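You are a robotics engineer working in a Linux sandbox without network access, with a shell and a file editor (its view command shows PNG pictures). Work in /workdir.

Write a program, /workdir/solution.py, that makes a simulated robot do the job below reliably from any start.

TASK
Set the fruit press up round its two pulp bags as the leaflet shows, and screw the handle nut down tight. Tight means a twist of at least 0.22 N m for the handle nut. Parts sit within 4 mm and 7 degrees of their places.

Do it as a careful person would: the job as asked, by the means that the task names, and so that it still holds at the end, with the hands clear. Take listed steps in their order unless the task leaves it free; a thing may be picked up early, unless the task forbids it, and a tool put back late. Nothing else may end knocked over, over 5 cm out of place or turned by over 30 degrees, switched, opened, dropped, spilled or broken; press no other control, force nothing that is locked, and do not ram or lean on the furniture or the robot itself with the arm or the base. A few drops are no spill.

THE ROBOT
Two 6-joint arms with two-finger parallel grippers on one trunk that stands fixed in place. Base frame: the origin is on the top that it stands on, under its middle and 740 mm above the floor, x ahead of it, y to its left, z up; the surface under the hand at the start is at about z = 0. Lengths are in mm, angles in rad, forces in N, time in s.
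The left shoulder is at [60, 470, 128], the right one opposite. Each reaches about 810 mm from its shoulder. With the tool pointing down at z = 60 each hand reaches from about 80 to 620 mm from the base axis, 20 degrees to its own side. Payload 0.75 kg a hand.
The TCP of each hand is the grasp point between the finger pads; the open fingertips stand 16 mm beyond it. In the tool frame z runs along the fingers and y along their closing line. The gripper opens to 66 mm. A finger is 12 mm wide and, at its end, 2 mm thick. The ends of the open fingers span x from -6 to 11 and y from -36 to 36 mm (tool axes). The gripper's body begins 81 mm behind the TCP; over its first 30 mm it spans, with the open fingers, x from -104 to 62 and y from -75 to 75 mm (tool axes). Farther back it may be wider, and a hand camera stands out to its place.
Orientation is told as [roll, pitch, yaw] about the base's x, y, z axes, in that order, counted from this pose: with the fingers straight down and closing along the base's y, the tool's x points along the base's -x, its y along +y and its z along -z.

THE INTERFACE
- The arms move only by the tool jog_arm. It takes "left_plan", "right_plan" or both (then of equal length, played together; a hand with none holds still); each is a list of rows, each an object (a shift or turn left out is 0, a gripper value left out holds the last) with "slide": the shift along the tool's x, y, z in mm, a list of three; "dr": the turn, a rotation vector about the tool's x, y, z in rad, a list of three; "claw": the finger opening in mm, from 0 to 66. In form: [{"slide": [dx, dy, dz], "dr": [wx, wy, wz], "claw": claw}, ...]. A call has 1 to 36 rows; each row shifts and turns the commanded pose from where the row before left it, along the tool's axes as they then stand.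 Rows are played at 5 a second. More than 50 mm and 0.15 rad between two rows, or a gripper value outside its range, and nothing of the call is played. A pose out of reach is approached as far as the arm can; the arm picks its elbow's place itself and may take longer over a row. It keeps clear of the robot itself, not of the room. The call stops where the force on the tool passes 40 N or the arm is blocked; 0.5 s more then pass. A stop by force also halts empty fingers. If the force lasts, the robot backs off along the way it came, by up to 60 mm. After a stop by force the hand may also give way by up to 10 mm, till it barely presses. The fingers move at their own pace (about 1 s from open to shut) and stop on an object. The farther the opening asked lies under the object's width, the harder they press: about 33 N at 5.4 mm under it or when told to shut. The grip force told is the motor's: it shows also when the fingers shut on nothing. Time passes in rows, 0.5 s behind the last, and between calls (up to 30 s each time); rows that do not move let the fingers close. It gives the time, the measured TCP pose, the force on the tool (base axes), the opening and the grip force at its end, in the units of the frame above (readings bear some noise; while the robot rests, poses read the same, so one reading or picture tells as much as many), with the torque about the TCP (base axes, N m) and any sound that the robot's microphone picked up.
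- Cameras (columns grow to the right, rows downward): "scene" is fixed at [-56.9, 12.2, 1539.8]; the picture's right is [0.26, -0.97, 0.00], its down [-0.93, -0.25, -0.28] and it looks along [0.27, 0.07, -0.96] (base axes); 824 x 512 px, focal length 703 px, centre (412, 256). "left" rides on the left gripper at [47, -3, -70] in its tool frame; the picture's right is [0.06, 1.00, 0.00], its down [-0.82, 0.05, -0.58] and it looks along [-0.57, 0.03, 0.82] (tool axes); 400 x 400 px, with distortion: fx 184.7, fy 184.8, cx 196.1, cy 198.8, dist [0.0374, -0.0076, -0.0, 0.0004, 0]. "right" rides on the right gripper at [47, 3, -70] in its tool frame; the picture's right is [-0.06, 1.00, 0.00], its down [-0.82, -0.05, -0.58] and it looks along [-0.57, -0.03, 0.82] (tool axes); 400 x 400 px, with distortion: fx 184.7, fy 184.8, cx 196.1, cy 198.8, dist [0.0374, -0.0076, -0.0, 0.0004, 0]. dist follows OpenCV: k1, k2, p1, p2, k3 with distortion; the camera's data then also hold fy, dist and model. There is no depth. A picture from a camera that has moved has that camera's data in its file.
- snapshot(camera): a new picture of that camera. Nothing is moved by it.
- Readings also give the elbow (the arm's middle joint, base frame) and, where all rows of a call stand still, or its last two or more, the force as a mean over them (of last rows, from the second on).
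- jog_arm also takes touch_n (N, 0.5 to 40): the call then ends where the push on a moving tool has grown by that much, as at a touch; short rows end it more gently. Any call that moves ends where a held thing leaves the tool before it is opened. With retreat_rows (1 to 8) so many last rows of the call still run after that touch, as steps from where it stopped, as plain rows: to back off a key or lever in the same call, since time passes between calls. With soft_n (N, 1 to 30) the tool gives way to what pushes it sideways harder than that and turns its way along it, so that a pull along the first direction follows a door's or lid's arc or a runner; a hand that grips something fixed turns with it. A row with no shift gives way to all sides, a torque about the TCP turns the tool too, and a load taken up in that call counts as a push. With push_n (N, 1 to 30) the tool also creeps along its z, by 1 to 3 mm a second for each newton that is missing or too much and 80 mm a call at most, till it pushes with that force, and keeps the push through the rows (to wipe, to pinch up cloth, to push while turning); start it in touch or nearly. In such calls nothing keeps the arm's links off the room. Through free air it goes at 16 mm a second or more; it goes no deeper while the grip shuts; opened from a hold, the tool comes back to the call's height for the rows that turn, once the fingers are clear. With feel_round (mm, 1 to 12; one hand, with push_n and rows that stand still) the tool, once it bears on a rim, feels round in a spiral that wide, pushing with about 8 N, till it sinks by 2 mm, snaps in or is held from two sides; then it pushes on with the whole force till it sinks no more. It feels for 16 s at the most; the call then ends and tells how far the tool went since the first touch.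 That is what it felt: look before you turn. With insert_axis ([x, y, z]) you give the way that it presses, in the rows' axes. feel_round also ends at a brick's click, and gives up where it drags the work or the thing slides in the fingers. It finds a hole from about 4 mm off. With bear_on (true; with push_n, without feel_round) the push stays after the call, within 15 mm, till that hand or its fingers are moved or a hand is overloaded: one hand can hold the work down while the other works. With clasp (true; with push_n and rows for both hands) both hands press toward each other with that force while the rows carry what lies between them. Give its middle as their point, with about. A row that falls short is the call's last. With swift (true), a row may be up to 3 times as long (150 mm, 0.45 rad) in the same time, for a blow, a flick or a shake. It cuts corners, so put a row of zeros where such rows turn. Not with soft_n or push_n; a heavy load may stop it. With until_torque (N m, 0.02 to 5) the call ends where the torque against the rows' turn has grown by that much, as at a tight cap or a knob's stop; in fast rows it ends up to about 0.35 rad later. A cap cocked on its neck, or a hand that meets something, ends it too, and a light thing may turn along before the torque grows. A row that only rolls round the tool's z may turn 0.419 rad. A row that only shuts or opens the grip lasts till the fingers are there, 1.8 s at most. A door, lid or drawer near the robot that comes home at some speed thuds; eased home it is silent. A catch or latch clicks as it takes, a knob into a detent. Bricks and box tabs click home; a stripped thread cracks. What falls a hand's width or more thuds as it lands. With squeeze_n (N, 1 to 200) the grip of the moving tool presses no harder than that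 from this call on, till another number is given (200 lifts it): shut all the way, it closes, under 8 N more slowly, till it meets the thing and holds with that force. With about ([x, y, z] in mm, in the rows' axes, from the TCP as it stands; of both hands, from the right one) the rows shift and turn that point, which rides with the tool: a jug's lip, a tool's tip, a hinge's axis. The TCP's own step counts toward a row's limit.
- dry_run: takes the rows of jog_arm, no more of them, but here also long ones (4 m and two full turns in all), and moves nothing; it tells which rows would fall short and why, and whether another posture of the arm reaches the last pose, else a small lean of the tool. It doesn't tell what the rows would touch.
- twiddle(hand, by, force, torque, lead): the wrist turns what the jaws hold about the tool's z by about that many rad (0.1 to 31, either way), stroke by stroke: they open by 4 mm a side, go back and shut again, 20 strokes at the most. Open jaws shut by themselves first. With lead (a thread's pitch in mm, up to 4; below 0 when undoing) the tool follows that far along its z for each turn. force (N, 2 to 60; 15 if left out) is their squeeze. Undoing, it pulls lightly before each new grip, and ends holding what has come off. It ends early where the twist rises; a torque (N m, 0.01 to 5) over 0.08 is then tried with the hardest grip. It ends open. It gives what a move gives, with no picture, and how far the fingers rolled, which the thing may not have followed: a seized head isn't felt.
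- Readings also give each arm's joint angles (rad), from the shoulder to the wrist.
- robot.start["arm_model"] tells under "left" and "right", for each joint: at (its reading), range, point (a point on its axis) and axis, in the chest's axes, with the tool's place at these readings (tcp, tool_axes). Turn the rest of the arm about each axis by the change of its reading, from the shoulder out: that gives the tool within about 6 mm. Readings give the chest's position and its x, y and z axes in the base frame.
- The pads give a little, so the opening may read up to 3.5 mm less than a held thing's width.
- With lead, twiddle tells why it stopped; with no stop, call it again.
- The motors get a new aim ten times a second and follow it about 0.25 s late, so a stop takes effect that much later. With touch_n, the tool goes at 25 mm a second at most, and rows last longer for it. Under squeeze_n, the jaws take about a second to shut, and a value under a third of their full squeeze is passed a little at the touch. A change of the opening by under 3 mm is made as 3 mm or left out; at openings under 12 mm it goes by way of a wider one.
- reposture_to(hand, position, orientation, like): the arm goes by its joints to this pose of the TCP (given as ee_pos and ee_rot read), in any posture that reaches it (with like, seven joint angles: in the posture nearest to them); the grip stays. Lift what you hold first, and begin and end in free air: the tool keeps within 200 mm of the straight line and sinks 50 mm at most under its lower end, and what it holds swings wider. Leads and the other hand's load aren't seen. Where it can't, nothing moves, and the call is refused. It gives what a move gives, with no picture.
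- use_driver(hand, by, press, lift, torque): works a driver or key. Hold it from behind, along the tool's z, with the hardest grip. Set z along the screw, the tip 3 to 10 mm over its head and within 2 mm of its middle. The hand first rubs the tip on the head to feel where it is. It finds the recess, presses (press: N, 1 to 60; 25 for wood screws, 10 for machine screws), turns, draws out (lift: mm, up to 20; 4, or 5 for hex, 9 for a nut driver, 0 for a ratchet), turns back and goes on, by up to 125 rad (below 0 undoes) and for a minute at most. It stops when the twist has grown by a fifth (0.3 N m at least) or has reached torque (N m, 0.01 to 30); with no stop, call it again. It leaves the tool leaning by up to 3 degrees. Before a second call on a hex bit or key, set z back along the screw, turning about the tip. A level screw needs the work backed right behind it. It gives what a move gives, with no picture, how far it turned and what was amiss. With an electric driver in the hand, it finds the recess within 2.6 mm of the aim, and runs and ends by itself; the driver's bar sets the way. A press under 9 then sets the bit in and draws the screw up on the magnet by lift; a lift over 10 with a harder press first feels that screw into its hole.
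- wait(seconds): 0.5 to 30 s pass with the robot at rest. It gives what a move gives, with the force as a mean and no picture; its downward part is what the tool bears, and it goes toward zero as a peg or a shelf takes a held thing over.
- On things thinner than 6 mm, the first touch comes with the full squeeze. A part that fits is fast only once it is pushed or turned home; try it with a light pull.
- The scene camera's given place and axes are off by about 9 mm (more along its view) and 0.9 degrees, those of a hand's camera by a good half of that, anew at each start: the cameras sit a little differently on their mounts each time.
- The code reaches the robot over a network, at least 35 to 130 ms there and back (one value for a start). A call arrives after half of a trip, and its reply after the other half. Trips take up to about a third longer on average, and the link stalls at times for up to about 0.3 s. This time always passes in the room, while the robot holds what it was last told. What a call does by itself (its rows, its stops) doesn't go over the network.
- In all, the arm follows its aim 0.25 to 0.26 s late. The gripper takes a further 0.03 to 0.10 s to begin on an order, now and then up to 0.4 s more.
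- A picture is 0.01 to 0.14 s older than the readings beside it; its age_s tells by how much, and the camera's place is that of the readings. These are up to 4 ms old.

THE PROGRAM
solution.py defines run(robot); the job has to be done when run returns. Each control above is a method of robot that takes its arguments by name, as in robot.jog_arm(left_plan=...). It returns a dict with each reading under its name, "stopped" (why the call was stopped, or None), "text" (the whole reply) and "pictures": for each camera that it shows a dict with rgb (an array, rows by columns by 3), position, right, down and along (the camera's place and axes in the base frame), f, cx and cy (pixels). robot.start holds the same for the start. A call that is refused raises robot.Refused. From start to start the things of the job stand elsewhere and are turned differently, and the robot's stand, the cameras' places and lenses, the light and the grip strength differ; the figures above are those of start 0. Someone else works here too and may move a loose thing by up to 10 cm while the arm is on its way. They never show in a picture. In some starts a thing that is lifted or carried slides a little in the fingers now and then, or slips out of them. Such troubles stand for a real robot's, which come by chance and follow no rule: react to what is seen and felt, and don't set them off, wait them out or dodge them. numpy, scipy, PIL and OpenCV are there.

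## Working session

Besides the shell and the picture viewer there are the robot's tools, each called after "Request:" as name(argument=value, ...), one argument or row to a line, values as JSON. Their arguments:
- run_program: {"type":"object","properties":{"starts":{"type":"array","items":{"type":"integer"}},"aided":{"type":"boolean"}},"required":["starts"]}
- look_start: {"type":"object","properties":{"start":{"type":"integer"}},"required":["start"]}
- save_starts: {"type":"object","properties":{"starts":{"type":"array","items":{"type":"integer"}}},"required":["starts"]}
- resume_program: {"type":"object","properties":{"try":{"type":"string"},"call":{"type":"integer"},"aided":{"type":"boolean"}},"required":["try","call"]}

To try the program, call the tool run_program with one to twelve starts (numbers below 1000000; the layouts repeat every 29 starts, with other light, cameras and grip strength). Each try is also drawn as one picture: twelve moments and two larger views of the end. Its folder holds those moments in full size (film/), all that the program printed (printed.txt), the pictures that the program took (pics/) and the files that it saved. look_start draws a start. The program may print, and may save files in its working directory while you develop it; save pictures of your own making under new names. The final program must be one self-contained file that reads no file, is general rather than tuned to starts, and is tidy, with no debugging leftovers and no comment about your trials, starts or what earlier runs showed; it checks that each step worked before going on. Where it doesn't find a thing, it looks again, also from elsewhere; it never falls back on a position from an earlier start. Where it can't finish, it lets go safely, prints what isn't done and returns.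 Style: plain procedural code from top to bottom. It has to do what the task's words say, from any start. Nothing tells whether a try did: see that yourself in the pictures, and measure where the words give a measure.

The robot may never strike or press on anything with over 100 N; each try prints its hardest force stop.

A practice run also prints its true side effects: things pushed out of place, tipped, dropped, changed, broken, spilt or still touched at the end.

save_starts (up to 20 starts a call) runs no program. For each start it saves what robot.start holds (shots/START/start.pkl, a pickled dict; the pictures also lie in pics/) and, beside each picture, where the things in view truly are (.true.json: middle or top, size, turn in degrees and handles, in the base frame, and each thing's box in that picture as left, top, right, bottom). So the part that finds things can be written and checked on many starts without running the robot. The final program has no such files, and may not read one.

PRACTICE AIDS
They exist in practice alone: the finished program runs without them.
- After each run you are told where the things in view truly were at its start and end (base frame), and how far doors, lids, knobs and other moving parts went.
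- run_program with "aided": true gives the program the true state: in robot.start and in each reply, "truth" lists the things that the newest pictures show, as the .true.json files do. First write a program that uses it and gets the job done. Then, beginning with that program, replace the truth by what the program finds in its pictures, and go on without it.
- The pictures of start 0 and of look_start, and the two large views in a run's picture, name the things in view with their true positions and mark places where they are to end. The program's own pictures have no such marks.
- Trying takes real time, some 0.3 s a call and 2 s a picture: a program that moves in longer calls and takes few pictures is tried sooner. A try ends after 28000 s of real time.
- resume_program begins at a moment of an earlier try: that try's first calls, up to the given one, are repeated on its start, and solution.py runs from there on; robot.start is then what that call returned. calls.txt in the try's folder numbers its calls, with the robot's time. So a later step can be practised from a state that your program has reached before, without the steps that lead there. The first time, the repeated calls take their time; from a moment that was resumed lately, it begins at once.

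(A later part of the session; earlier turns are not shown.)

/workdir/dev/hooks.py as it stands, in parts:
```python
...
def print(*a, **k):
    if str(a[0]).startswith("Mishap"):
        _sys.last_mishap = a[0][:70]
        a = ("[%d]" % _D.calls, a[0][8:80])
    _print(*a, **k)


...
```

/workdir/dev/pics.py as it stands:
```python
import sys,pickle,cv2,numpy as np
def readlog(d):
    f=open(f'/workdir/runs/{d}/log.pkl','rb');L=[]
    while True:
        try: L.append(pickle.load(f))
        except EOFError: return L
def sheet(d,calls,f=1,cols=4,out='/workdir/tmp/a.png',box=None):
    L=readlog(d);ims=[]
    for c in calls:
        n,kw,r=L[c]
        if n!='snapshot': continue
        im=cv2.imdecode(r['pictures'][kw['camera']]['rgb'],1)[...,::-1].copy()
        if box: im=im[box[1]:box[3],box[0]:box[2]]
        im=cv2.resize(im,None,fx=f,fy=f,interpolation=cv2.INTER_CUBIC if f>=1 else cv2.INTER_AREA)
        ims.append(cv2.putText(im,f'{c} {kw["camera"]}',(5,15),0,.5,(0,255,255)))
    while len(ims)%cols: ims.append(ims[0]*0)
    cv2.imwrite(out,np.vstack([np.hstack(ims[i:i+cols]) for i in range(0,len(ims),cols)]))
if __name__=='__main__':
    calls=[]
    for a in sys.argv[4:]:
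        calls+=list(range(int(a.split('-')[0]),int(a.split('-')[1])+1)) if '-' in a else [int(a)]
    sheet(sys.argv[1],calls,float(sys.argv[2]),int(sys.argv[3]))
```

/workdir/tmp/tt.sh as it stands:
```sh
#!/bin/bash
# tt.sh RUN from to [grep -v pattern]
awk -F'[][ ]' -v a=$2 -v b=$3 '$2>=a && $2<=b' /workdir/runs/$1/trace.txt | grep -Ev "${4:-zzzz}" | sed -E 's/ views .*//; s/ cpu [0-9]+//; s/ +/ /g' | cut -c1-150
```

Request:
run_program(
  starts=[111,112,113,114,115,97,99,93,89,109,96,104],
)

```text
start 111: the program ran to its end; ended at 1888 s after 925 calls; force stops 0; side effects: none; picture: runs/026_start111/film.png
truly, at the start (base frame, mm): press base middle [383.0, 109.0, 124.0], turned -86.0 degrees; cage floor middle [325.0, 325.0, 12.0], turned -90.0 degrees; oak stave middle [684.0, 250.0, 60.0], turned 14.0 degrees; oak stave middle [661.0, 199.0, 60.0], turned -122.0 degrees; oak stave middle [590.0, 302.0, 60.0], turned -53.0 degrees; oak stave middle [169.0, 318.0, 60.0], turned -76.0 degrees; oak stave middle [553.0, 605.0, 60.0], turned 91.0 degrees; oak stave middle [635.0, 552.0, 60.0], turned -129.0 degrees; oak stave middle [435.0, 281.0, 60.0], turned -86.0 degrees; oak stave middle [485.0, 588.0, 60.0], turned 23.0 degrees; cage hoop middle [303.0, 587.0, 9.0], turned 96.0 degrees; pulp bag middle [525.0, -142.0, 46.0], turned 94.0 degrees; half-moon board middle [393.0, -100.0, 20.0], turned -98.0 degrees; press block middle [603.0, 136.0, 17.0], turned 94.0 degrees; pulp bag middle [556.0, -285.0, 46.0], turned -89.0 degrees; half-moon board middle [425.0, -279.0, 20.0], turned -75.0 degrees
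truly, at the end (base frame, mm): press base middle [383.0, 108.0, 124.0], turned -86.0 degrees; cage floor middle [389.0, 109.0, 62.0], turned -87.0 degrees; oak stave middle [438.0, 65.0, 116.0], turned -132.0 degrees; oak stave middle [386.0, 175.0, 116.0], turned 3.0 degrees; oak stave middle [322.0, 105.0, 116.0], turned 93.0 degrees; oak stave middle [455.0, 113.0, 116.0], turned -87.0 degrees; oak stave middle [392.0, 43.0, 116.0], turned -178.0 degrees; oak stave middle [339.0, 153.0, 116.0], turned 48.0 degrees; oak stave middle [345.0, 60.0, 116.0], turned 139.0 degrees; cage hoop middle [389.0, 110.0, 159.0], turned -87.0 degrees; pulp bag middle [357.0, 107.0, 102.0], turned 94.0 degrees; half-moon board middle [419.0, 111.0, 168.0], turned -86.0 degrees; press block middle [388.0, 134.0, 181.0], turned -87.0 degrees; half-moon board middle [360.0, 107.0, 168.0], turned 94.0 degrees; press block middle [391.0, 84.0, 181.0], turned 93.0 degrees; bridge piece middle [388.0, 108.0, 209.0], turned 93.0 degrees
[53 131s] map 22 cpu 41 
[403] the grip on a hoop missed.
[476] a board slipped out of the right hand.
[881 1792s] tighten 0.10
[922 1881s] tighten 0.42
The press is set up and its nut is tight.
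[925 1888s] END cpu 120 MB 261

start 112: the program ran to its end; ended at 1829 s after 963 calls; force stops 0; side effects: none; picture: runs/026_start112/film.png
truly, at the start (base frame, mm): press base middle [345.0, -50.0, 124.0], turned -90.0 degrees; cage floor middle [232.0, 180.0, 12.0], turned 20.0 degrees; oak stave middle [572.0, 392.0, 60.0], turned 2.0 degrees; oak stave middle [597.0, 46.0, 60.0], turned 33.0 degrees; oak stave middle [538.0, 182.0, 60.0], turned -12.0 degrees; oak stave middle [511.0, -3.0, 60.0], turned 99.0 degrees; oak stave middle [644.0, 118.0, 60.0], turned -125.0 degrees; oak stave middle [625.0, 264.0, 60.0], turned 51.0 degrees; oak stave middle [509.0, 469.0, 60.0], turned -132.0 degrees; oak stave middle [653.0, 36.0, 60.0], turned 108.0 degrees; cage hoop middle [276.0, 422.0, 9.0], turned -101.0 degrees; pulp bag middle [503.0, -293.0, 46.0], turned -68.0 degrees; half-moon board middle [85.0, -101.0, 20.0], turned 91.0 degrees; press block middle [246.0, -230.0, 17.0], turned -24.0 degrees; pulp bag middle [509.0, -457.0, 46.0], turned -121.0 degrees; half-moon board middle [363.0, -270.0, 20.0], turned 84.0 degrees
truly, at the end (base frame, mm): press base middle [345.0, -50.0, 124.0], turned -90.0 degrees; cage floor middle [351.0, -49.0, 62.0], turned 90.0 degrees; oak stave middle [398.0, -2.0, 116.0], turned -45.0 degrees; oak stave middle [285.0, -49.0, 116.0], turned 89.0 degrees; oak stave middle [418.0, -50.0, 116.0], turned -90.0 degrees; oak stave middle [303.0, -96.0, 116.0], turned 134.0 degrees; oak stave middle [304.0, -3.0, 116.0], turned 45.0 degrees; oak stave middle [350.0, -115.0, 116.0], turned 180.0 degrees; oak stave middle [351.0, 17.0, 116.0], turned -1.0 degrees; oak stave middle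 [397.0, -97.0, 116.0], turned -135.0 degrees; cage hoop middle [351.0, -49.0, 159.0], turned 91.0 degrees; pulp bag middle [320.0, -49.0, 102.0], turned 90.0 degrees; half-moon board middle [380.0, -50.0, 168.0], turned -90.0 degrees; press block middle [351.0, -24.0, 181.0], turned -91.0 degrees; half-moon board middle [321.0, -50.0, 168.0], turned 90.0 degrees; press block middle [350.0, -76.0, 181.0], turned -90.0 degrees
[53 125s] map 22 cpu 41 
[371] the grip on a stave missed.
[573] a board slipped out of the right hand.
[706] a block slipped out of the right hand.
[960 1822s] tighten 0.47
The press is set up and its nut is tight.
[963 1829s] END cpu 116 MB 280

start 113: the program ran to its end; ended at 1713 s after 923 calls; force stops 0; side effects: none; picture: runs/026_start113/film.png
truly, at the start (base frame, mm): press base middle [408.0, 100.0, 124.0], turned -90.0 degrees; cage floor middle [325.0, 325.0, 12.0], turned -90.0 degrees; oak stave middle [715.0, 403.0, 60.0], turned -110.0 degrees; oak stave middle [680.0, 322.0, 60.0], turned -30.0 degrees; oak stave middle [152.0, 160.0, 60.0], turned -171.0 degrees; oak stave middle [465.0, 243.0, 60.0], turned 174.0 degrees; oak stave middle [471.0, 638.0, 60.0], turned -60.0 degrees; oak stave middle [615.0, 316.0, 60.0], turned 88.0 degrees; oak stave middle [603.0, 189.0, 60.0], turned 142.0 degrees; oak stave middle [583.0, 102.0, 60.0], turned 165.0 degrees; cage hoop middle [321.0, 560.0, 9.0], turned -23.0 degrees; pulp bag middle [681.0, 137.0, 46.0], turned -64.0 degrees; half-moon board middle [452.0, -121.0, 20.0], turned -88.0 degrees; press block middle [448.0, -276.0, 17.0], turned 11.0 degrees; pulp bag middle [553.0, -93.0, 46.0], turned -124.0 degrees; half-moon board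 middle [311.0, -129.0, 20.0], turned 170.0 degrees
truly, at the end (base frame, mm): press base middle [408.0, 100.0, 124.0], turned -90.0 degrees; cage floor middle [413.0, 101.0, 62.0], turned -90.0 degrees; oak stave middle [366.0, 148.0, 116.0], turned 44.0 degrees; oak stave middle [461.0, 147.0, 116.0], turned -46.0 degrees; oak stave middle [480.0, 100.0, 116.0], turned -90.0 degrees; oak stave middle [413.0, 168.0, 116.0], turned -2.0 degrees; oak stave middle [413.0, 34.0, 116.0], turned -179.0 degrees; oak stave middle [347.0, 102.0, 116.0], turned 89.0 degrees; oak stave middle [366.0, 54.0, 116.0], turned 135.0 degrees; cage hoop middle [413.0, 101.0, 159.0], turned 90.0 degrees; pulp bag middle [382.0, 103.0, 102.0], turned 89.0 degrees; half-moon board middle [441.0, 101.0, 168.0], turned -91.0 degrees; press block middle [413.0, 127.0, 181.0], turned 89.0 degrees; pulp bag middle [445.0, 98.0, 102.0], turned -90.0 degrees; half-moon board middle [382.0, 102.0, 168.0], turned 88.0 degrees; press block middle [412.0, 77.0, 181.0], turned 89.0 degrees
[53 127s] map 22 cpu 43 
[453] the grip on a hoop missed.
[920 1706s] tighten 0.53
The press is set up and its nut is tight.
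[923 1713s] END cpu 117 MB 384

start 114: the program ran to its end; ended at 3257 s after 1638 calls; force stops 1, the hardest at 40 N; side effects: none; picture: runs/026_start114/film.png
truly, at the start (base frame, mm): press base middle [395.0, 100.0, 124.0], turned -90.0 degrees; cage floor middle [303.0, 353.0, 12.0], turned 1.0 degrees; oak stave middle [631.0, 589.0, 60.0], turned -174.0 degrees; oak stave middle [562.0, 164.0, 60.0], turned 118.0 degrees; oak stave middle [378.0, 543.0, 60.0], turned -147.0 degrees; oak stave middle [702.0, 316.0, 60.0], turned -134.0 degrees; oak stave middle [642.0, 357.0, 60.0], turned -116.0 degrees; oak stave middle [689.0, 194.0, 60.0], turned 11.0 degrees; oak stave middle [582.0, 511.0, 60.0], turned 126.0 degrees; oak stave middle [614.0, 303.0, 60.0], turned -10.0 degrees; cage hoop middle [242.0, 596.0, 9.0], turned 95.0 degrees; pulp bag middle [314.0, -363.0, 46.0], turned 84.0 degrees; half-moon board middle [517.0, -119.0, 20.0], turned -104.0 degrees; press block middle [582.0, 46.0, 17.0], turned -10.0 degrees; pulp bag middle [547.0, -299.0, 46.0], turned 154.0 degrees; half-moon board middle [409.0, -157.0, 20.0], turned -69.0 degrees
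truly, at the end (base frame, mm): press base middle [395.0, 99.0, 124.0], turned -90.0 degrees; cage floor middle [400.0, 99.0, 62.0], turned -89.0 degrees; oak stave middle [353.0, 52.0, 116.0], turned 137.0 degrees; oak stave middle [353.0, 146.0, 116.0], turned 45.0 degrees; oak stave middle [446.0, 147.0, 116.0], turned -45.0 degrees; oak stave middle [448.0, 53.0, 116.0], turned -134.0 degrees; oak stave middle [401.0, 33.0, 116.0], turned -179.0 degrees; oak stave middle [400.0, 166.0, 116.0], turned 1.0 degrees; oak stave middle [333.0, 99.0, 116.0], turned 91.0 degrees; oak stave middle [467.0, 101.0, 116.0], turned -89.0 degrees; cage hoop middle [401.0, 100.0, 159.0], turned -89.0 degrees; half-moon board middle [431.0, 99.0, 168.0], turned -91.0 degrees; press block middle [400.0, 73.0, 181.0], turned -90.0 degrees; half-moon board middle [371.0, 99.0, 168.0], turned 91.0 degrees; press block middle [401.0, 124.0, 181.0], turned 90.0 degrees; bridge piece middle [399.0, 100.0, 209.0], turned 91.0 degrees
[53 125s] map 22 cpu 41 
[461 817s] PUSH stave 90
[479 863s] PUSH stave 315
[487 885s] PUSH stave 270
[505 931s] PUSH stave 0
[515 954s] PUSH stave 135
[523 970s] PUSH stave 45
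[532 990s] PUSH stave 90
[541 1004s] PUSH stave 315
[549 1019s] PUSH stave 180
[558 1040s] PUSH stave 270
[625] the left arm was stopped in row 1 (left hand): the force on the tool pas
[632] a board is no longer as it was.
[674 1236s] PUSH stave 0
[684 1260s] PUSH stave 135
[693 1279s] PUSH stave 45
[702 1301s] PUSH stave 90
[711 1321s] PUSH stave 225
[719 1337s] PUSH stave 315
[727 1353s] PUSH stave 180
[736 1372s] PUSH stave 270
[754 1416s] PUSH stave 0
[764 1444s] PUSH stave 135
[772 1461s] PUSH stave 45
[781 1483s] PUSH stave 90
[789 1500s] PUSH stave 225
[798 1516s] PUSH stave 315
[806 1533s] PUSH stave 180
[814 1551s] PUSH stave 270
[832 1597s] PUSH stave 0
[840 1618s] PUSH stave 135
[849 1639s] PUSH stave 45
[858 1658s] PUSH stave 90
[866 1673s] PUSH stave 225
[874 1690s] PUSH stave 315
[882 1707s] PUSH stave 180
[947] a board does not go down into its place.
[1028] a hoop does not sit right.
[1113] a stave is not to be found or not to be reached.
[1225 2438s] PUSH stave 0
[1233 2457s] PUSH stave 90
[1241 2470s] PUSH stave 180
[1260 2521s] PUSH stave 270
[1619 3230s] tighten 0.13
[1635 3251s] tighten 0.57
The press is set up and its nut is tight.
[1638 3257s] END cpu 186 MB 275

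start 115: the program ran to its end; ended at 2360 s after 1218 calls; force stops 0; side effects: none; picture: runs/026_start115/film.png
truly, at the start (base frame, mm): press base middle [391.0, 47.0, 124.0], turned -90.0 degrees; cage floor middle [346.0, 269.0, 12.0], turned -84.0 degrees; oak stave middle [677.0, 427.0, 60.0], turned -133.0 degrees; oak stave middle [168.0, 202.0, 60.0], turned -93.0 degrees; oak stave middle [589.0, 43.0, 60.0], turned -159.0 degrees; oak stave middle [640.0, 483.0, 60.0], turned -173.0 degrees; oak stave middle [645.0, 224.0, 60.0], turned 46.0 degrees; oak stave middle [548.0, 580.0, 60.0], turned -164.0 degrees; oak stave middle [709.0, 249.0, 60.0], turned -82.0 degrees; oak stave middle [477.0, 574.0, 60.0], turned -98.0 degrees; cage hoop middle [322.0, 491.0, 9.0], turned 142.0 degrees; pulp bag middle [522.0, -137.0, 46.0], turned -100.0 degrees; half-moon board middle [431.0, -179.0, 20.0], turned -96.0 degrees; press block middle [326.0, -181.0, 17.0], turned -27.0 degrees; pulp bag middle [522.0, -288.0, 46.0], turned 0.0 degrees; half-moon board middle [395.0, -363.0, 20.0], turned -91.0 degrees
truly, at the end (base frame, mm): press base middle [391.0, 46.0, 124.0], turned -90.0 degrees; cage floor middle [397.0, 47.0, 62.0], turned -92.0 degrees; oak stave middle [394.0, -20.0, 116.0], turned 176.0 degrees; oak stave middle [445.0, 92.0, 116.0], turned -47.0 degrees; oak stave middle [348.0, 2.0, 116.0], turned 133.0 degrees; oak stave middle [351.0, 95.0, 116.0], turned 44.0 degrees; oak stave middle [399.0, 112.0, 116.0], turned -1.0 degrees; oak stave middle [331.0, 49.0, 116.0], turned 88.0 degrees; oak stave middle [462.0, 45.0, 116.0], turned -92.0 degrees; oak stave middle [442.0, -2.0, 116.0], turned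 -138.0 degrees; cage hoop middle [398.0, 47.0, 159.0], turned -91.0 degrees; pulp bag middle [430.0, 46.0, 102.0], turned -92.0 degrees; half-moon board middle [427.0, 46.0, 168.0], turned -90.0 degrees; press block middle [396.0, 21.0, 181.0], turned -91.0 degrees; half-moon board middle [367.0, 46.0, 168.0], turned 90.0 degrees; press block middle [397.0, 71.0, 181.0], turned -91.0 degrees
[53 126s] map 22 cpu 43 
[303] a stave does not sit right.
[490] a stave is no longer as it was.
[579] a stave does not sit right.
[713] a stave does not go down into its place.
[811 1560s] PUSH stave 90
[821 1584s] PUSH stave 45
[887] a board is no longer as it was.
[1215 2353s] tighten 0.50
The press is set up and its nut is tight.
[1218 2360s] END cpu 148 MB 276

start 97: the program ran to its end; ended at 1626 s after 921 calls; force stops 0; side effects: none; picture: runs/026_start97/film.png
truly, at the start (base frame, mm): press base middle [423.0, 82.0, 124.0], turned -91.0 degrees; cage floor middle [325.0, 325.0, 12.0], turned -90.0 degrees; oak stave middle [507.0, 534.0, 68.0], turned -58.0 degrees; oak stave middle [670.0, 391.0, 60.0], turned 62.0 degrees; oak stave middle [659.0, 320.0, 60.0], turned 151.0 degrees; oak stave middle [209.0, 306.0, 60.0], turned 139.0 degrees; oak stave middle [437.0, 346.0, 60.0], turned -87.0 degrees; oak stave middle [625.0, 135.0, 60.0], turned 71.0 degrees; oak stave middle [657.0, 263.0, 60.0], turned 91.0 degrees; oak stave middle [604.0, 602.0, 60.0], turned -65.0 degrees; cage hoop middle [298.0, 569.0, 9.0], turned -163.0 degrees; pulp bag middle [548.0, -114.0, 46.0], turned -113.0 degrees; half-moon board middle [389.0, -112.0, 20.0], turned 157.0 degrees; press block middle [217.0, -4.0, 17.0], turned 163.0 degrees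; pulp bag middle [526.0, -275.0, 46.0], turned -95.0 degrees; half-moon board middle [374.0, -391.0, 20.0], turned -51.0 degrees
truly, at the end (base frame, mm): press base middle [423.0, 82.0, 124.0], turned -91.0 degrees; cage floor middle [429.0, 82.0, 62.0], turned -91.0 degrees; oak stave middle [476.0, 129.0, 116.0], turned -45.0 degrees; oak stave middle [362.0, 83.0, 116.0], turned 89.0 degrees; oak stave middle [428.0, 16.0, 116.0], turned 180.0 degrees; oak stave middle [380.0, 36.0, 116.0], turned 134.0 degrees; oak stave middle [495.0, 81.0, 116.0], turned -90.0 degrees; oak stave middle [475.0, 35.0, 116.0], turned -136.0 degrees; oak stave middle [382.0, 130.0, 116.0], turned 44.0 degrees; oak stave middle [430.0, 148.0, 116.0], turned -1.0 degrees; cage hoop middle [428.0, 83.0, 159.0], turned -91.0 degrees; pulp bag middle [398.0, 85.0, 102.0], turned 89.0 degrees; half-moon board middle [399.0, 83.0, 168.0], turned 90.0 degrees; press block middle [429.0, 58.0, 181.0], turned -90.0 degrees; pulp bag middle [459.0, 81.0, 102.0], turned -91.0 degrees; half-moon board middle [458.0, 83.0, 168.0], turned -90.0 degrees
[53 127s] map 22 cpu 42 wa 0.33
[918 1619s] tighten 0.54
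The press is set up and its nut is tight.
[921 1626s] END cpu 98 MB 281

start 99: the program ran to its end; ended at 1694 s after 579 calls; force stops 0; side effects: press rack was pushed out of place; picture: runs/026_start99/film.png
truly, at the start (base frame, mm): press base middle [395.0, 100.0, 124.0], turned -90.0 degrees; cage floor middle [269.0, 350.0, 12.0], turned 6.0 degrees; oak stave middle [661.0, 260.0, 60.0], turned -32.0 degrees; oak stave middle [578.0, 215.0, 60.0], turned -124.0 degrees; oak stave middle [399.0, 363.0, 60.0], turned -77.0 degrees; oak stave middle [400.0, 564.0, 60.0], turned 160.0 degrees; oak stave middle [656.0, 501.0, 60.0], turned -35.0 degrees; oak stave middle [447.0, 630.0, 60.0], turned -89.0 degrees; oak stave middle [577.0, 103.0, 60.0], turned -118.0 degrees; oak stave middle [636.0, 209.0, 60.0], turned 3.0 degrees; cage hoop middle [264.0, 591.0, 9.0], turned 80.0 degrees; pulp bag middle [452.0, -400.0, 46.0], turned -55.0 degrees; half-moon board middle [390.0, -120.0, 20.0], turned 88.0 degrees; press block middle [350.0, -263.0, 17.0], turned -79.0 degrees; pulp bag middle [546.0, -257.0, 46.0], turned 4.0 degrees; half-moon board middle [445.0, -260.0, 20.0], turned -90.0 degrees
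truly, at the end (base frame, mm): press base middle [400.0, 99.0, 124.0], turned -91.0 degrees; cage floor middle [351.0, 337.0, 12.0], turned 16.0 degrees; oak stave middle [661.0, 260.0, 60.0], turned -32.0 degrees; oak stave middle [578.0, 215.0, 60.0], turned -124.0 degrees; oak stave middle [355.0, 499.0, 7.0], turned -65.0 degrees; oak stave middle [413.0, 633.0, 7.0], turned 166.0 degrees; oak stave middle [656.0, 501.0, 60.0], turned -35.0 degrees; oak stave middle [447.0, 630.0, 60.0], turned -89.0 degrees; oak stave middle [577.0, 103.0, 60.0], turned -118.0 degrees; oak stave middle [636.0, 209.0, 60.0], turned 3.0 degrees; cage hoop middle [264.0, 591.0, 9.0], turned 80.0 degrees; pulp bag middle [452.0, -400.0, 46.0], turned -55.0 degrees; half-moon board middle [390.0, -120.0, 20.0], turned 88.0 degrees; press block middle [350.0, -263.0, 17.0], turned -79.0 degrees; pulp bag middle [546.0, -257.0, 46.0], turned 4.0 degrees; half-moon board middle [445.0, -260.0, 20.0], turned -90.0 degrees
[53 129s] map 22 cpu 43 
[61] a floor slipped out of the left hand.
[236] a stave is no longer as it was.
[304] the grip on a stave missed.
[381] the grip on a stave missed.
[450] the left arm was stopped in row 1 (left hand): the held thing left the t
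[536] a stave is no longer as it was.
[552] the grip on a stave missed.
[555] the left arm was stopped in row 13 (left hand): the arm was blocked.
[569] the grip on a stave missed.
[575] a stave is no longer as it was.
Not done: placing the floor, placing the bag, placing the stave, placing the hoop, placing the board, placing the block, placing the plate, placing the washer, placing the nut, tightening the nut.
[577] hile withdrawing: a stave slipped out of the left hand.
[579 1694s] END cpu 226 MB 305

start 93: the program ran to its end; ended at 1420 s after 781 calls; force stops 0; side effects: none; picture: runs/026_start93/film.png
truly, at the start (base frame, mm): press base middle [395.0, -100.0, 124.0], turned -90.0 degrees; cage floor middle [288.0, 128.0, 12.0], turned -173.0 degrees; oak stave middle [693.0, 7.0, 60.0], turned 48.0 degrees; oak stave middle [505.0, 414.0, 60.0], turned 9.0 degrees; oak stave middle [623.0, -56.0, 60.0], turned 117.0 degrees; oak stave middle [565.0, -136.0, 60.0], turned -140.0 degrees; oak stave middle [418.0, 109.0, 60.0], turned -77.0 degrees; oak stave middle [634.0, 112.0, 60.0], turned -114.0 degrees; oak stave middle [604.0, 320.0, 60.0], turned 140.0 degrees; oak stave middle [599.0, 196.0, 60.0], turned -100.0 degrees; cage hoop middle [245.0, 370.0, 9.0], turned 30.0 degrees; pulp bag middle [546.0, -495.0, 46.0], turned 116.0 degrees; half-moon board middle [451.0, -322.0, 20.0], turned -81.0 degrees; press block middle [187.0, -52.0, 17.0], turned 172.0 degrees; pulp bag middle [344.0, -516.0, 46.0], turned 141.0 degrees; half-moon board middle [447.0, -473.0, 20.0], turned -92.0 degrees
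truly, at the end (base frame, mm): press base middle [395.0, -100.0, 124.0], turned -90.0 degrees; cage floor middle [400.0, -100.0, 62.0], turned 91.0 degrees; oak stave middle [399.0, -33.0, 116.0], turned 1.0 degrees; oak stave middle [352.0, -53.0, 116.0], turned 45.0 degrees; oak stave middle [353.0, -147.0, 116.0], turned 135.0 degrees; oak stave middle [400.0, -166.0, 116.0], turned -179.0 degrees; oak stave middle [446.0, -52.0, 116.0], turned -44.0 degrees; oak stave middle [448.0, -146.0, 116.0], turned -135.0 degrees; oak stave middle [333.0, -101.0, 116.0], turned 92.0 degrees; oak stave middle [466.0, -99.0, 116.0], turned -89.0 degrees; cage hoop middle [400.0, -99.0, 159.0], turned 90.0 degrees; half-moon board middle [370.0, -98.0, 168.0], turned 89.0 degrees; press block middle [400.0, -123.0, 181.0], turned -89.0 degrees; pulp bag middle [369.0, -100.0, 102.0], turned 90.0 degrees; half-moon board middle [430.0, -98.0, 168.0], turned -89.0 degrees; press block middle [399.0, -72.0, 181.0], turned -89.0 degrees
[53 128s] map 22 cpu 41 wa 0.39
[762 1379s] tighten 0.13
[778 1412s] tighten 0.45
The press is set up and its nut is tight.
[781 1420s] END cpu 94 MB 369

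start 89: the program ran to its end; ended at 1569 s after 826 calls; force stops 0; side effects: none; picture: runs/026_start89/film.png
truly, at the start (base frame, mm): press base middle [369.0, 54.0, 124.0], turned -94.0 degrees; cage floor middle [269.0, 281.0, 12.0], turned -91.0 degrees; oak stave middle [627.0, 388.0, 60.0], turned -133.0 degrees; oak stave middle [494.0, 380.0, 68.0], turned -90.0 degrees; oak stave middle [575.0, 332.0, 60.0], turned 0.0 degrees; oak stave middle [551.0, 144.0, 60.0], turned -127.0 degrees; oak stave middle [380.0, 224.0, 60.0], turned -101.0 degrees; oak stave middle [630.0, 151.0, 60.0], turned 100.0 degrees; oak stave middle [557.0, 32.0, 60.0], turned 77.0 degrees; oak stave middle [427.0, 563.0, 60.0], turned -94.0 degrees; cage hoop middle [304.0, 519.0, 9.0], turned 99.0 degrees; pulp bag middle [460.0, -197.0, 46.0], turned 16.0 degrees; half-moon board middle [305.0, -160.0, 20.0], turned -50.0 degrees; press block middle [101.0, -145.0, 17.0], turned 139.0 degrees; pulp bag middle [485.0, -326.0, 46.0], turned 74.0 degrees; half-moon board middle [319.0, -468.0, 20.0], turned 105.0 degrees
truly, at the end (base frame, mm): press base middle [369.0, 54.0, 124.0], turned -94.0 degrees; cage floor middle [375.0, 54.0, 62.0], turned -93.0 degrees; oak stave middle [325.0, 10.0, 116.0], turned 133.0 degrees; oak stave middle [332.0, 104.0, 116.0], turned 42.0 degrees; oak stave middle [309.0, 58.0, 116.0], turned 86.0 degrees; oak stave middle [380.0, 120.0, 116.0], turned -5.0 degrees; oak stave middle [371.0, -12.0, 116.0], turned 177.0 degrees; oak stave middle [419.0, 5.0, 116.0], turned -139.0 degrees; cage hoop middle [374.0, 55.0, 159.0], turned -95.0 degrees; half-moon board middle [345.0, 56.0, 168.0], turned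 86.0 degrees; press block middle [376.0, 80.0, 181.0], turned -94.0 degrees; pulp bag middle [345.0, 55.0, 102.0], turned 86.0 degrees; half-moon board middle [404.0, 52.0, 168.0], turned -93.0 degrees; press block middle [373.0, 27.0, 181.0], turned 86.0 degrees; bridge piece middle [375.0, 55.0, 209.0], turned 86.0 degrees; thrust collar middle [375.0, 54.0, 226.0], turned -29.0 degrees
[53 128s] map 22 cpu 42 
[144] the left arm finds no clear way.
[823 1562s] tighten 0.51
The press is set up and its nut is tight.
[826 1568s] END cpu 106 MB 270

start 109: the program ran to its end; ended at 1557 s after 822 calls; force stops 0; side effects: none; picture: runs/026_start109/film.png
truly, at the start (base frame, mm): press base middle [395.0, 100.0, 124.0], turned -90.0 degrees; cage floor middle [355.0, 314.0, 12.0], turned -94.0 degrees; oak stave middle [208.0, 366.0, 60.0], turned -116.0 degrees; oak stave middle [537.0, 465.0, 68.0], turned 58.0 degrees; oak stave middle [587.0, 179.0, 60.0], turned -4.0 degrees; oak stave middle [650.0, 172.0, 60.0], turned -95.0 degrees; oak stave middle [607.0, 389.0, 60.0], turned 30.0 degrees; oak stave middle [436.0, 634.0, 60.0], turned -37.0 degrees; oak stave middle [635.0, 460.0, 60.0], turned -125.0 degrees; oak stave middle [433.0, 557.0, 60.0], turned 130.0 degrees; cage hoop middle [265.0, 544.0, 9.0], turned 80.0 degrees; pulp bag middle [538.0, -159.0, 46.0], turned 76.0 degrees; half-moon board middle [128.0, -50.0, 20.0], turned 139.0 degrees; press block middle [582.0, 33.0, 17.0], turned 20.0 degrees; pulp bag middle [545.0, -300.0, 46.0], turned -95.0 degrees; half-moon board middle [315.0, -112.0, 20.0], turned 11.0 degrees
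truly, at the end (base frame, mm): press base middle [395.0, 100.0, 124.0], turned -90.0 degrees; cage floor middle [399.0, 101.0, 62.0], turned 89.0 degrees; oak stave middle [399.0, 34.0, 116.0], turned -180.0 degrees; oak stave middle [353.0, 149.0, 116.0], turned 43.0 degrees; oak stave middle [446.0, 53.0, 116.0], turned -136.0 degrees; oak stave middle [333.0, 101.0, 116.0], turned 89.0 degrees; oak stave middle [400.0, 167.0, 116.0], turned -1.0 degrees; oak stave middle [352.0, 54.0, 116.0], turned 135.0 degrees; oak stave middle [466.0, 100.0, 116.0], turned -91.0 degrees; cage hoop middle [399.0, 100.0, 159.0], turned 91.0 degrees; pulp bag middle [368.0, 103.0, 102.0], turned 91.0 degrees; half-moon board middle [369.0, 101.0, 168.0], turned 88.0 degrees; press block middle [399.0, 75.0, 181.0], turned 90.0 degrees; half-moon board middle [429.0, 100.0, 168.0], turned -91.0 degrees; press block middle [399.0, 126.0, 181.0], turned 89.0 degrees; bridge piece middle [399.0, 101.0, 209.0], turned 90.0 degrees
[53 126s] map 22 cpu 41 ba 0.40 ho 0.34
[468 848s] PUSH stave 270
[819 1551s] tighten 0.46
The press is set up and its nut is tight.
[822 1557s] END cpu 102 MB 273

start 96: the program ran to its end; ended at 369 s after 170 calls; force stops 1, the hardest at 50 N; side effects: none; picture: runs/026_start96/film.png
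truly, at the start (base frame, mm): press base middle [400.0, 92.0, 124.0], turned -91.0 degrees; cage floor middle [325.0, 325.0, 12.0], turned -90.0 degrees; oak stave middle [411.0, 521.0, 60.0], turned -50.0 degrees; oak stave middle [621.0, 580.0, 60.0], turned 176.0 degrees; oak stave middle [511.0, 258.0, 68.0], turned 58.0 degrees; oak stave middle [633.0, 494.0, 60.0], turned -65.0 degrees; oak stave middle [544.0, 505.0, 68.0], turned -90.0 degrees; oak stave middle [438.0, 275.0, 60.0], turned -45.0 degrees; oak stave middle [145.0, 348.0, 60.0], turned -32.0 degrees; oak stave middle [548.0, 613.0, 60.0], turned 9.0 degrees; cage hoop middle [269.0, 554.0, 9.0], turned 64.0 degrees; pulp bag middle [639.0, 112.0, 46.0], turned -134.0 degrees; half-moon board middle [344.0, -228.0, 20.0], turned 96.0 degrees; press block middle [169.0, -65.0, 17.0], turned 12.0 degrees; pulp bag middle [521.0, -157.0, 46.0], turned -59.0 degrees; half-moon board middle [487.0, -391.0, 20.0], turned 112.0 degrees
truly, at the end (base frame, mm): press base middle [400.0, 92.0, 124.0], turned -91.0 degrees; cage floor middle [405.0, 92.0, 62.0], turned -92.0 degrees; oak stave middle [411.0, 521.0, 60.0], turned -50.0 degrees; oak stave middle [621.0, 580.0, 60.0], turned 176.0 degrees; oak stave middle [511.0, 258.0, 68.0], turned 58.0 degrees; oak stave middle [633.0, 494.0, 60.0], turned -65.0 degrees; oak stave middle [544.0, 505.0, 68.0], turned -90.0 degrees; oak stave middle [438.0, 275.0, 60.0], turned -45.0 degrees; oak stave middle [548.0, 613.0, 60.0], turned 9.0 degrees; cage hoop middle [269.0, 554.0, 9.0], turned 64.0 degrees; pulp bag middle [302.0, 318.0, 46.0], turned -103.0 degrees; half-moon board middle [344.0, -228.0, 20.0], turned 96.0 degrees; press block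 middle [169.0, -65.0, 17.0], turned 12.0 degrees; pulp bag middle [375.0, 91.0, 102.0], turned 89.0 degrees; half-moon board middle [487.0, -391.0, 20.0], turned 112.0 degrees; press block middle [326.0, -435.0, 17.0], turned -15.0 degrees
[53 129s] map 22 cpu 42 
[146] the left arm was stopped in row 7 (left hand): the arm was blocked.
[157] the left arm was stopped in row 4 (left hand): the force on the tool pas
[158] there is no way to set a bag down.
[159] there is no way to set a bag down.
[160] there is no way to set a bag down.
[161] there is no way to set a bag down.
[162] there is no way to set a bag down.
[163] there is no way to set a bag down.
[164] there is no way to set a bag down.
[165] there is no way to set a bag down.
Not done: placing the bag, placing the stave, placing the hoop, placing the board, placing the block, placing the plate, placing the washer, placing the nut, tightening the nut.
[166] hile withdrawing: there is no way to set a bag down.
[170 369s] END cpu 54 MB 265

start 104: the program ran to its end; ended at 1496 s after 783 calls; force stops 0; side effects: none; picture: runs/026_start104/film.png
truly, at the start (base frame, mm): press base middle [321.0, -11.0, 124.0], turned -90.0 degrees; cage floor middle [148.0, 224.0, 12.0], turned 84.0 degrees; oak stave middle [311.0, 152.0, 60.0], turned -88.0 degrees; oak stave middle [448.0, 522.0, 60.0], turned -41.0 degrees; oak stave middle [583.0, 4.0, 60.0], turned 134.0 degrees; oak stave middle [426.0, 195.0, 68.0], turned -90.0 degrees; oak stave middle [528.0, 500.0, 60.0], turned -10.0 degrees; oak stave middle [639.0, 141.0, 60.0], turned -145.0 degrees; oak stave middle [571.0, 140.0, 60.0], turned 116.0 degrees; oak stave middle [365.0, 176.0, 60.0], turned -16.0 degrees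; cage hoop middle [258.0, 441.0, 9.0], turned -10.0 degrees; pulp bag middle [495.0, -330.0, 46.0], turned -91.0 degrees; half-moon board middle [362.0, -227.0, 20.0], turned -87.0 degrees; press block middle [488.0, -216.0, 17.0], turned 158.0 degrees; pulp bag middle [336.0, -374.0, 46.0], turned -169.0 degrees; half-moon board middle [260.0, -522.0, 20.0], turned -15.0 degrees
truly, at the end (base frame, mm): press base middle [321.0, -11.0, 124.0], turned -90.0 degrees; cage floor middle [327.0, -12.0, 62.0], turned 90.0 degrees; oak stave middle [261.0, -11.0, 116.0], turned 90.0 degrees; oak stave middle [280.0, 35.0, 116.0], turned 45.0 degrees; oak stave middle [374.0, -58.0, 116.0], turned -136.0 degrees; oak stave middle [394.0, -12.0, 116.0], turned -89.0 degrees; oak stave middle [375.0, 35.0, 116.0], turned -45.0 degrees; oak stave middle [327.0, -78.0, 116.0], turned 180.0 degrees; oak stave middle [280.0, -58.0, 116.0], turned 134.0 degrees; oak stave middle [327.0, 55.0, 116.0], turned -1.0 degrees; cage hoop middle [328.0, -12.0, 159.0], turned 90.0 degrees; pulp bag middle [361.0, -12.0, 102.0], turned -90.0 degrees; half-moon board middle [356.0, -12.0, 168.0], turned -90.0 degrees; press block middle [328.0, -39.0, 181.0], turned 90.0 degrees; pulp bag middle [297.0, -12.0, 102.0], turned 90.0 degrees; half-moon board middle [297.0, -13.0, 168.0], turned 91.0 degrees
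[53 128s] map 22 cpu 42 
[587] the grip on a washer missed.
[780 1488s] tighten 0.48
The press is set up and its nut is tight.
[783 1496s] END cpu 98 MB 264
```

```bash
cd /workdir
tmp/tt.sh 026_start96 108 170 "route\|settle" | cut -c1-190 | head -70
```

```text
[108 267] glide 41 err [-0.8 1. -1.2] F [ 0.8 -3.4 -0.6] Tz -0.02
[109 268] glide 30 err [-0.8 0.2 0.3] F [ 0.1 -3.4 0.4] Tz -0.01
[109 268] settle 0 calls 0.8
[110 270] fingers left 0 -> 39.6
[111 272] glide 38 err [ 0.5 0.1 -3. ] F [ 0. -0.6 -4.8] Tz -0.02
[111 272] settle 0 calls 1.5
[111 272] route 32 pts mingap 18
[112 279] travel True left err 3.2
[114 279] fit (0.5 0.7 -0.6 | 0.0 -0.3 0.6) sup 0.92 n 249
[115 280] glide 2 err [ 0.5 2.2 -2.6] F [ 0.5 -0.6 -2.2] Tz -0.02
[116 281] glide 3 err [-2.4 -0.7 -1.8] F [ 0.5 0.3 -5. ] Tz 0.06
[117 282] glide 2 err [-0. -1.5 1.3] F [-1.1 -0.3 -4.8] Tz 0.02
[117 282] settle 3 calls 1.7
[118 284] glide 36 err [0.4 1.7 2.7] F [-2.8 2.5 -2.6] Tz -0.02
[119 285] glide 3 err [ 1.7 0. -0.1] F [-2.5 2.5 -2.4] Tz -0.02
[120 286] glide 1 err [-0.2 -0.8 -0. ] F [-1.3 1.1 -2.2] Tz 0.00
[120 286] settle 2 calls 0.7
[122 286] fit (-0.6 -0.2 -0.0 | 0.1 0.2 -0.3) sup 0.85 n 239
[123 287] glide 1 err [-1.2 0.9 -0.2] F [-0.9 -0.4 -3.3] Tz 0.03
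[124 288] glide 1 err [ 0.5 0.5 -1.9] F [ 1.9 -2.5 -3.2] Tz -0.02
[125 288] glide 1 err [ 0.2 -0.7 -1. ] F [ 3.6 -3.7 -2.3] Tz -0.04
[125 288] settle 3 calls 1.0
[126 290] glide 9 err [-0.9 0.5 2.4] F [-0.3 -0.5 -1.9] Tz -0.02
[127 291] glide 7 err [ 0.7 -0.1 0.7] F [-0.2 -0.2 -0.4] Tz -0.01
[128 292] glide 6 err [0.2 0.2 0.3] F [ 1.3 0.3 -2.4] Tz -0.01
[129 293] glide 2 err [ 0.4 -0.8 1.2] F [-0.6 2.3 4. ] Tz -0.13
[129 293] lower True (-0.6 0.7 0.0 | 0.1 0.2 -0.1)
[130 294] fingers left 50.195 -> 50.4
[131 296] glide 55 err [0.3 0.4 1.9] F [ 0.1 -0.5 -1.6] Tz -0.02
[133 296] CHECK (-0.4 1.1 -0.6 | -0.4 0.1 -0.1) sup 0.88 n 209
[133 296] fill 0.99 2.0
[133 296] seated (-0.4 1.1 -0.6 | -0.4 0.1 -0.1)
[133 296] ==== MOVE 4 bag left table AWKWARD slant 24 tilt 33/24 w 39 from [642. 121. 46.] to [155. 175. 0.] lift [ 0. 0. 38.]
[133 296] route 38 pts mingap 19
[135 309] travel True left err 2.5
[136 309] locate (-1.1 -0.7 0.7 | -0.3 0.2 -0.6) merit 0.93
[137 311] glide 35 err [-0.6 -0.7 -0.6] F [-3.1 3.9 -0.3] Tz 0.03
[138 312] glide 32 err [-1. -0.8 -0.7] F [-5. 3.4 0.1] Tz -0.01
[139 313] glide 1 err [ 0.8 1.5 -4.3] F [ 5. -3.1 0. ] Tz 0.03
[140 314] glide 4 err [0.3 0.4 4.3] F [ 0.6 -0.5 -1.3] Tz -0.02
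[141 315] glide 3 err [-0.5 -1.4 1.1] F [ 0.2 -0.3 0.1] Tz -0.03
[141 315] settle 3 calls 1.6
[142 317] fingers left 0 -> 44.4
[143 318] glide 38 err [0.9 2.1 3.1] F [-5. 3.1 -3.4] Tz -0.04
[143 318] settle 0 calls 2.7
[144 318] seek_load (2.7 2.8 4.9 | 1.9 -23.3 -1.1)
[144 318] fit (-6.7 -6.6 1.6 | -6.2 5.4 0.8) sup 0.82 n 182
[144 318] ==== MOVE 5 bag left table held tilt 33/54 w 41 from [640. 112. 79.] to [180. 200. 0.] lift [ 0. 0. 38.]
[144 318] route 25 pts mingap 46
[145 324] travel True right err 3.4
[145 324] route 76 pts mingap 21
[146 326] RECOVER [606.81 153.57 82.55] Mishap: the left arm was stopped in row 7 (left hand): the arm was blo
[147 328] glide 38 err [-0.5 -6.4 3.2] F [ 2. -0.8 -4.7] Tz -0.03
[148 328] seek_load (1.7 -1.2 -1.1 | -0.9 -8.9 -0.9)
[148 328] fit (0.7 1.6 -0.4 | 0.2 -0.0 0.1) sup 0.90 n 184
[148 328] ==== MOVE 5 bag left table held tilt 37/63 w 41 from [630. 156. 92.] to [305. 350. 0.] lift [ 0. 0. 38.]
[148 328] route 52 pts mingap 42
[149 334] travel True right err 3.6
[149 334] route 50 pts mingap 33
[150 340] travel True right err 3.1
[150 340] route 51 pts mingap 16
[151 346] travel True left err 1.5
[153 346] fit (-2.9 -4.1 0.1 | -1.7 1.6 1.4) sup 0.20 n 200
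[155 346] seek_load (0.9 0.9 -2.1 | -2.0 -26.4 -0.7)
[155 346] fit (-0.4 -3.2 -0.5 | 0.1 -0.2 -0.1) sup 0.43 n 174
[156 352] glide 7 err [-1.1 -4.8 4.1] F [-3.1 -1.3 12.8] Tz -0.16
[156 352] settle 1 calls 5.9
[157 354] RECOVER [292.22 318.6 109.39] Mishap: the left arm was stopped in row 4 (left hand): the force on th
[158 354] seek_load (1.7 0.1 10.3 | 0.3 -18.7 -2.9)
[158 354] fit (-0.0 -0.1 -0.2 | -0.4 -0.0 0.1) sup 0.89 n 156
```

```bash
cd /workdir && python dev/pics.py 026_start96 1.0 4 136 144 148 152-155 158 && python - <<'E'
import sys; sys.path.insert(0,'dev')
from pics import readlog
L=readlog('026_start96')
for c in range(141,160):
    n,kw,r=L[c]
    if n!='jog_arm': print(c,n,kw); continue
    print(c,n,len(kw.get('left_plan',kw.get('right_plan'))), r['left_ee_pos'], r['left_ee_rot'], r['left_ft_force'], r['left_grip_width'], str(r['stopped'])[:150])
print(L[146][2]['left_joint angles'], L[143][2]['left_joint angles'])
E
```

```text
141 jog_arm 1 [614.7, 100.1, 73.8] [0.452, 0.372, -2.279] [0.2, -0.3, 0.1] 61.6 None
142 jog_arm 1 [613.4, 99.0, 71.1] [0.451, 0.374, -2.283] [-1.0, -0.1, 0.0] 44.4 None
143 jog_arm 6 [614.7, 100.5, 112.4] [0.448, 0.373, -2.278] [-5.0, 3.1, -3.4] 39.2 None
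144 snapshot {'camera': 'left'}
145 jog_arm 19 [615.0, 100.3, 111.8] [0.445, 0.372, -2.278] [-4.3, 3.4, -2.5] 39.2 None
146 jog_arm 28 [606.3, 143.8, 81.3] [0.252, 0.599, -2.362] [-4.0, 2.8, -3.6] 39.2 stopped in row 7 (left hand): the arm was blocked; the commanded pose is now the measured one
147 jog_arm 6 [605.8, 138.6, 122.6] [0.27, 0.59, -2.36] [2.0, -0.8, -4.7] 38.4 None
148 snapshot {'camera': 'left'}
149 jog_arm 26 [606.2, 138.6, 127.0] [0.279, 0.59, -2.353] [1.4, -2.6, -2.8] 38.4 None
150 jog_arm 22 [606.5, 138.6, 129.1] [0.285, 0.59, -2.349] [0.8, -1.1, -4.2] 38.4 None
151 jog_arm 27 [288.2, 314.4, 105.8] [0.251, 1.063, -1.728] [-1.7, 1.4, -2.2] 35.6 None
152 snapshot {'camera': 'left'}
153 snapshot {'camera': 'right'}
154 snapshot {'camera': 'left'}
155 snapshot {'camera': 'right'}
156 jog_arm 25 [290.5, 316.0, 106.1] [0.96, 1.454, -0.981] [-3.1, -1.3, 12.8] 35.6 None
157 jog_arm 4 [291.4, 315.5, 105.9] [0.927, 1.459, -1.018] [1.1, 1.3, 5.2] 35.6 stopped in row 4 (left hand): the force on the tool passed its limit at 50 N (the readings are from after the stop); the commanded pose is now the mea
158 snapshot {'camera': 'left'}
159 snapshot {'camera': 'left'}
[0.703, 0.887, 0.0, 0.785, -0.599, 1.187, -1.587] [0.684, 0.93, 0.0, 0.571, -0.353, 1.178, -1.621]
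```

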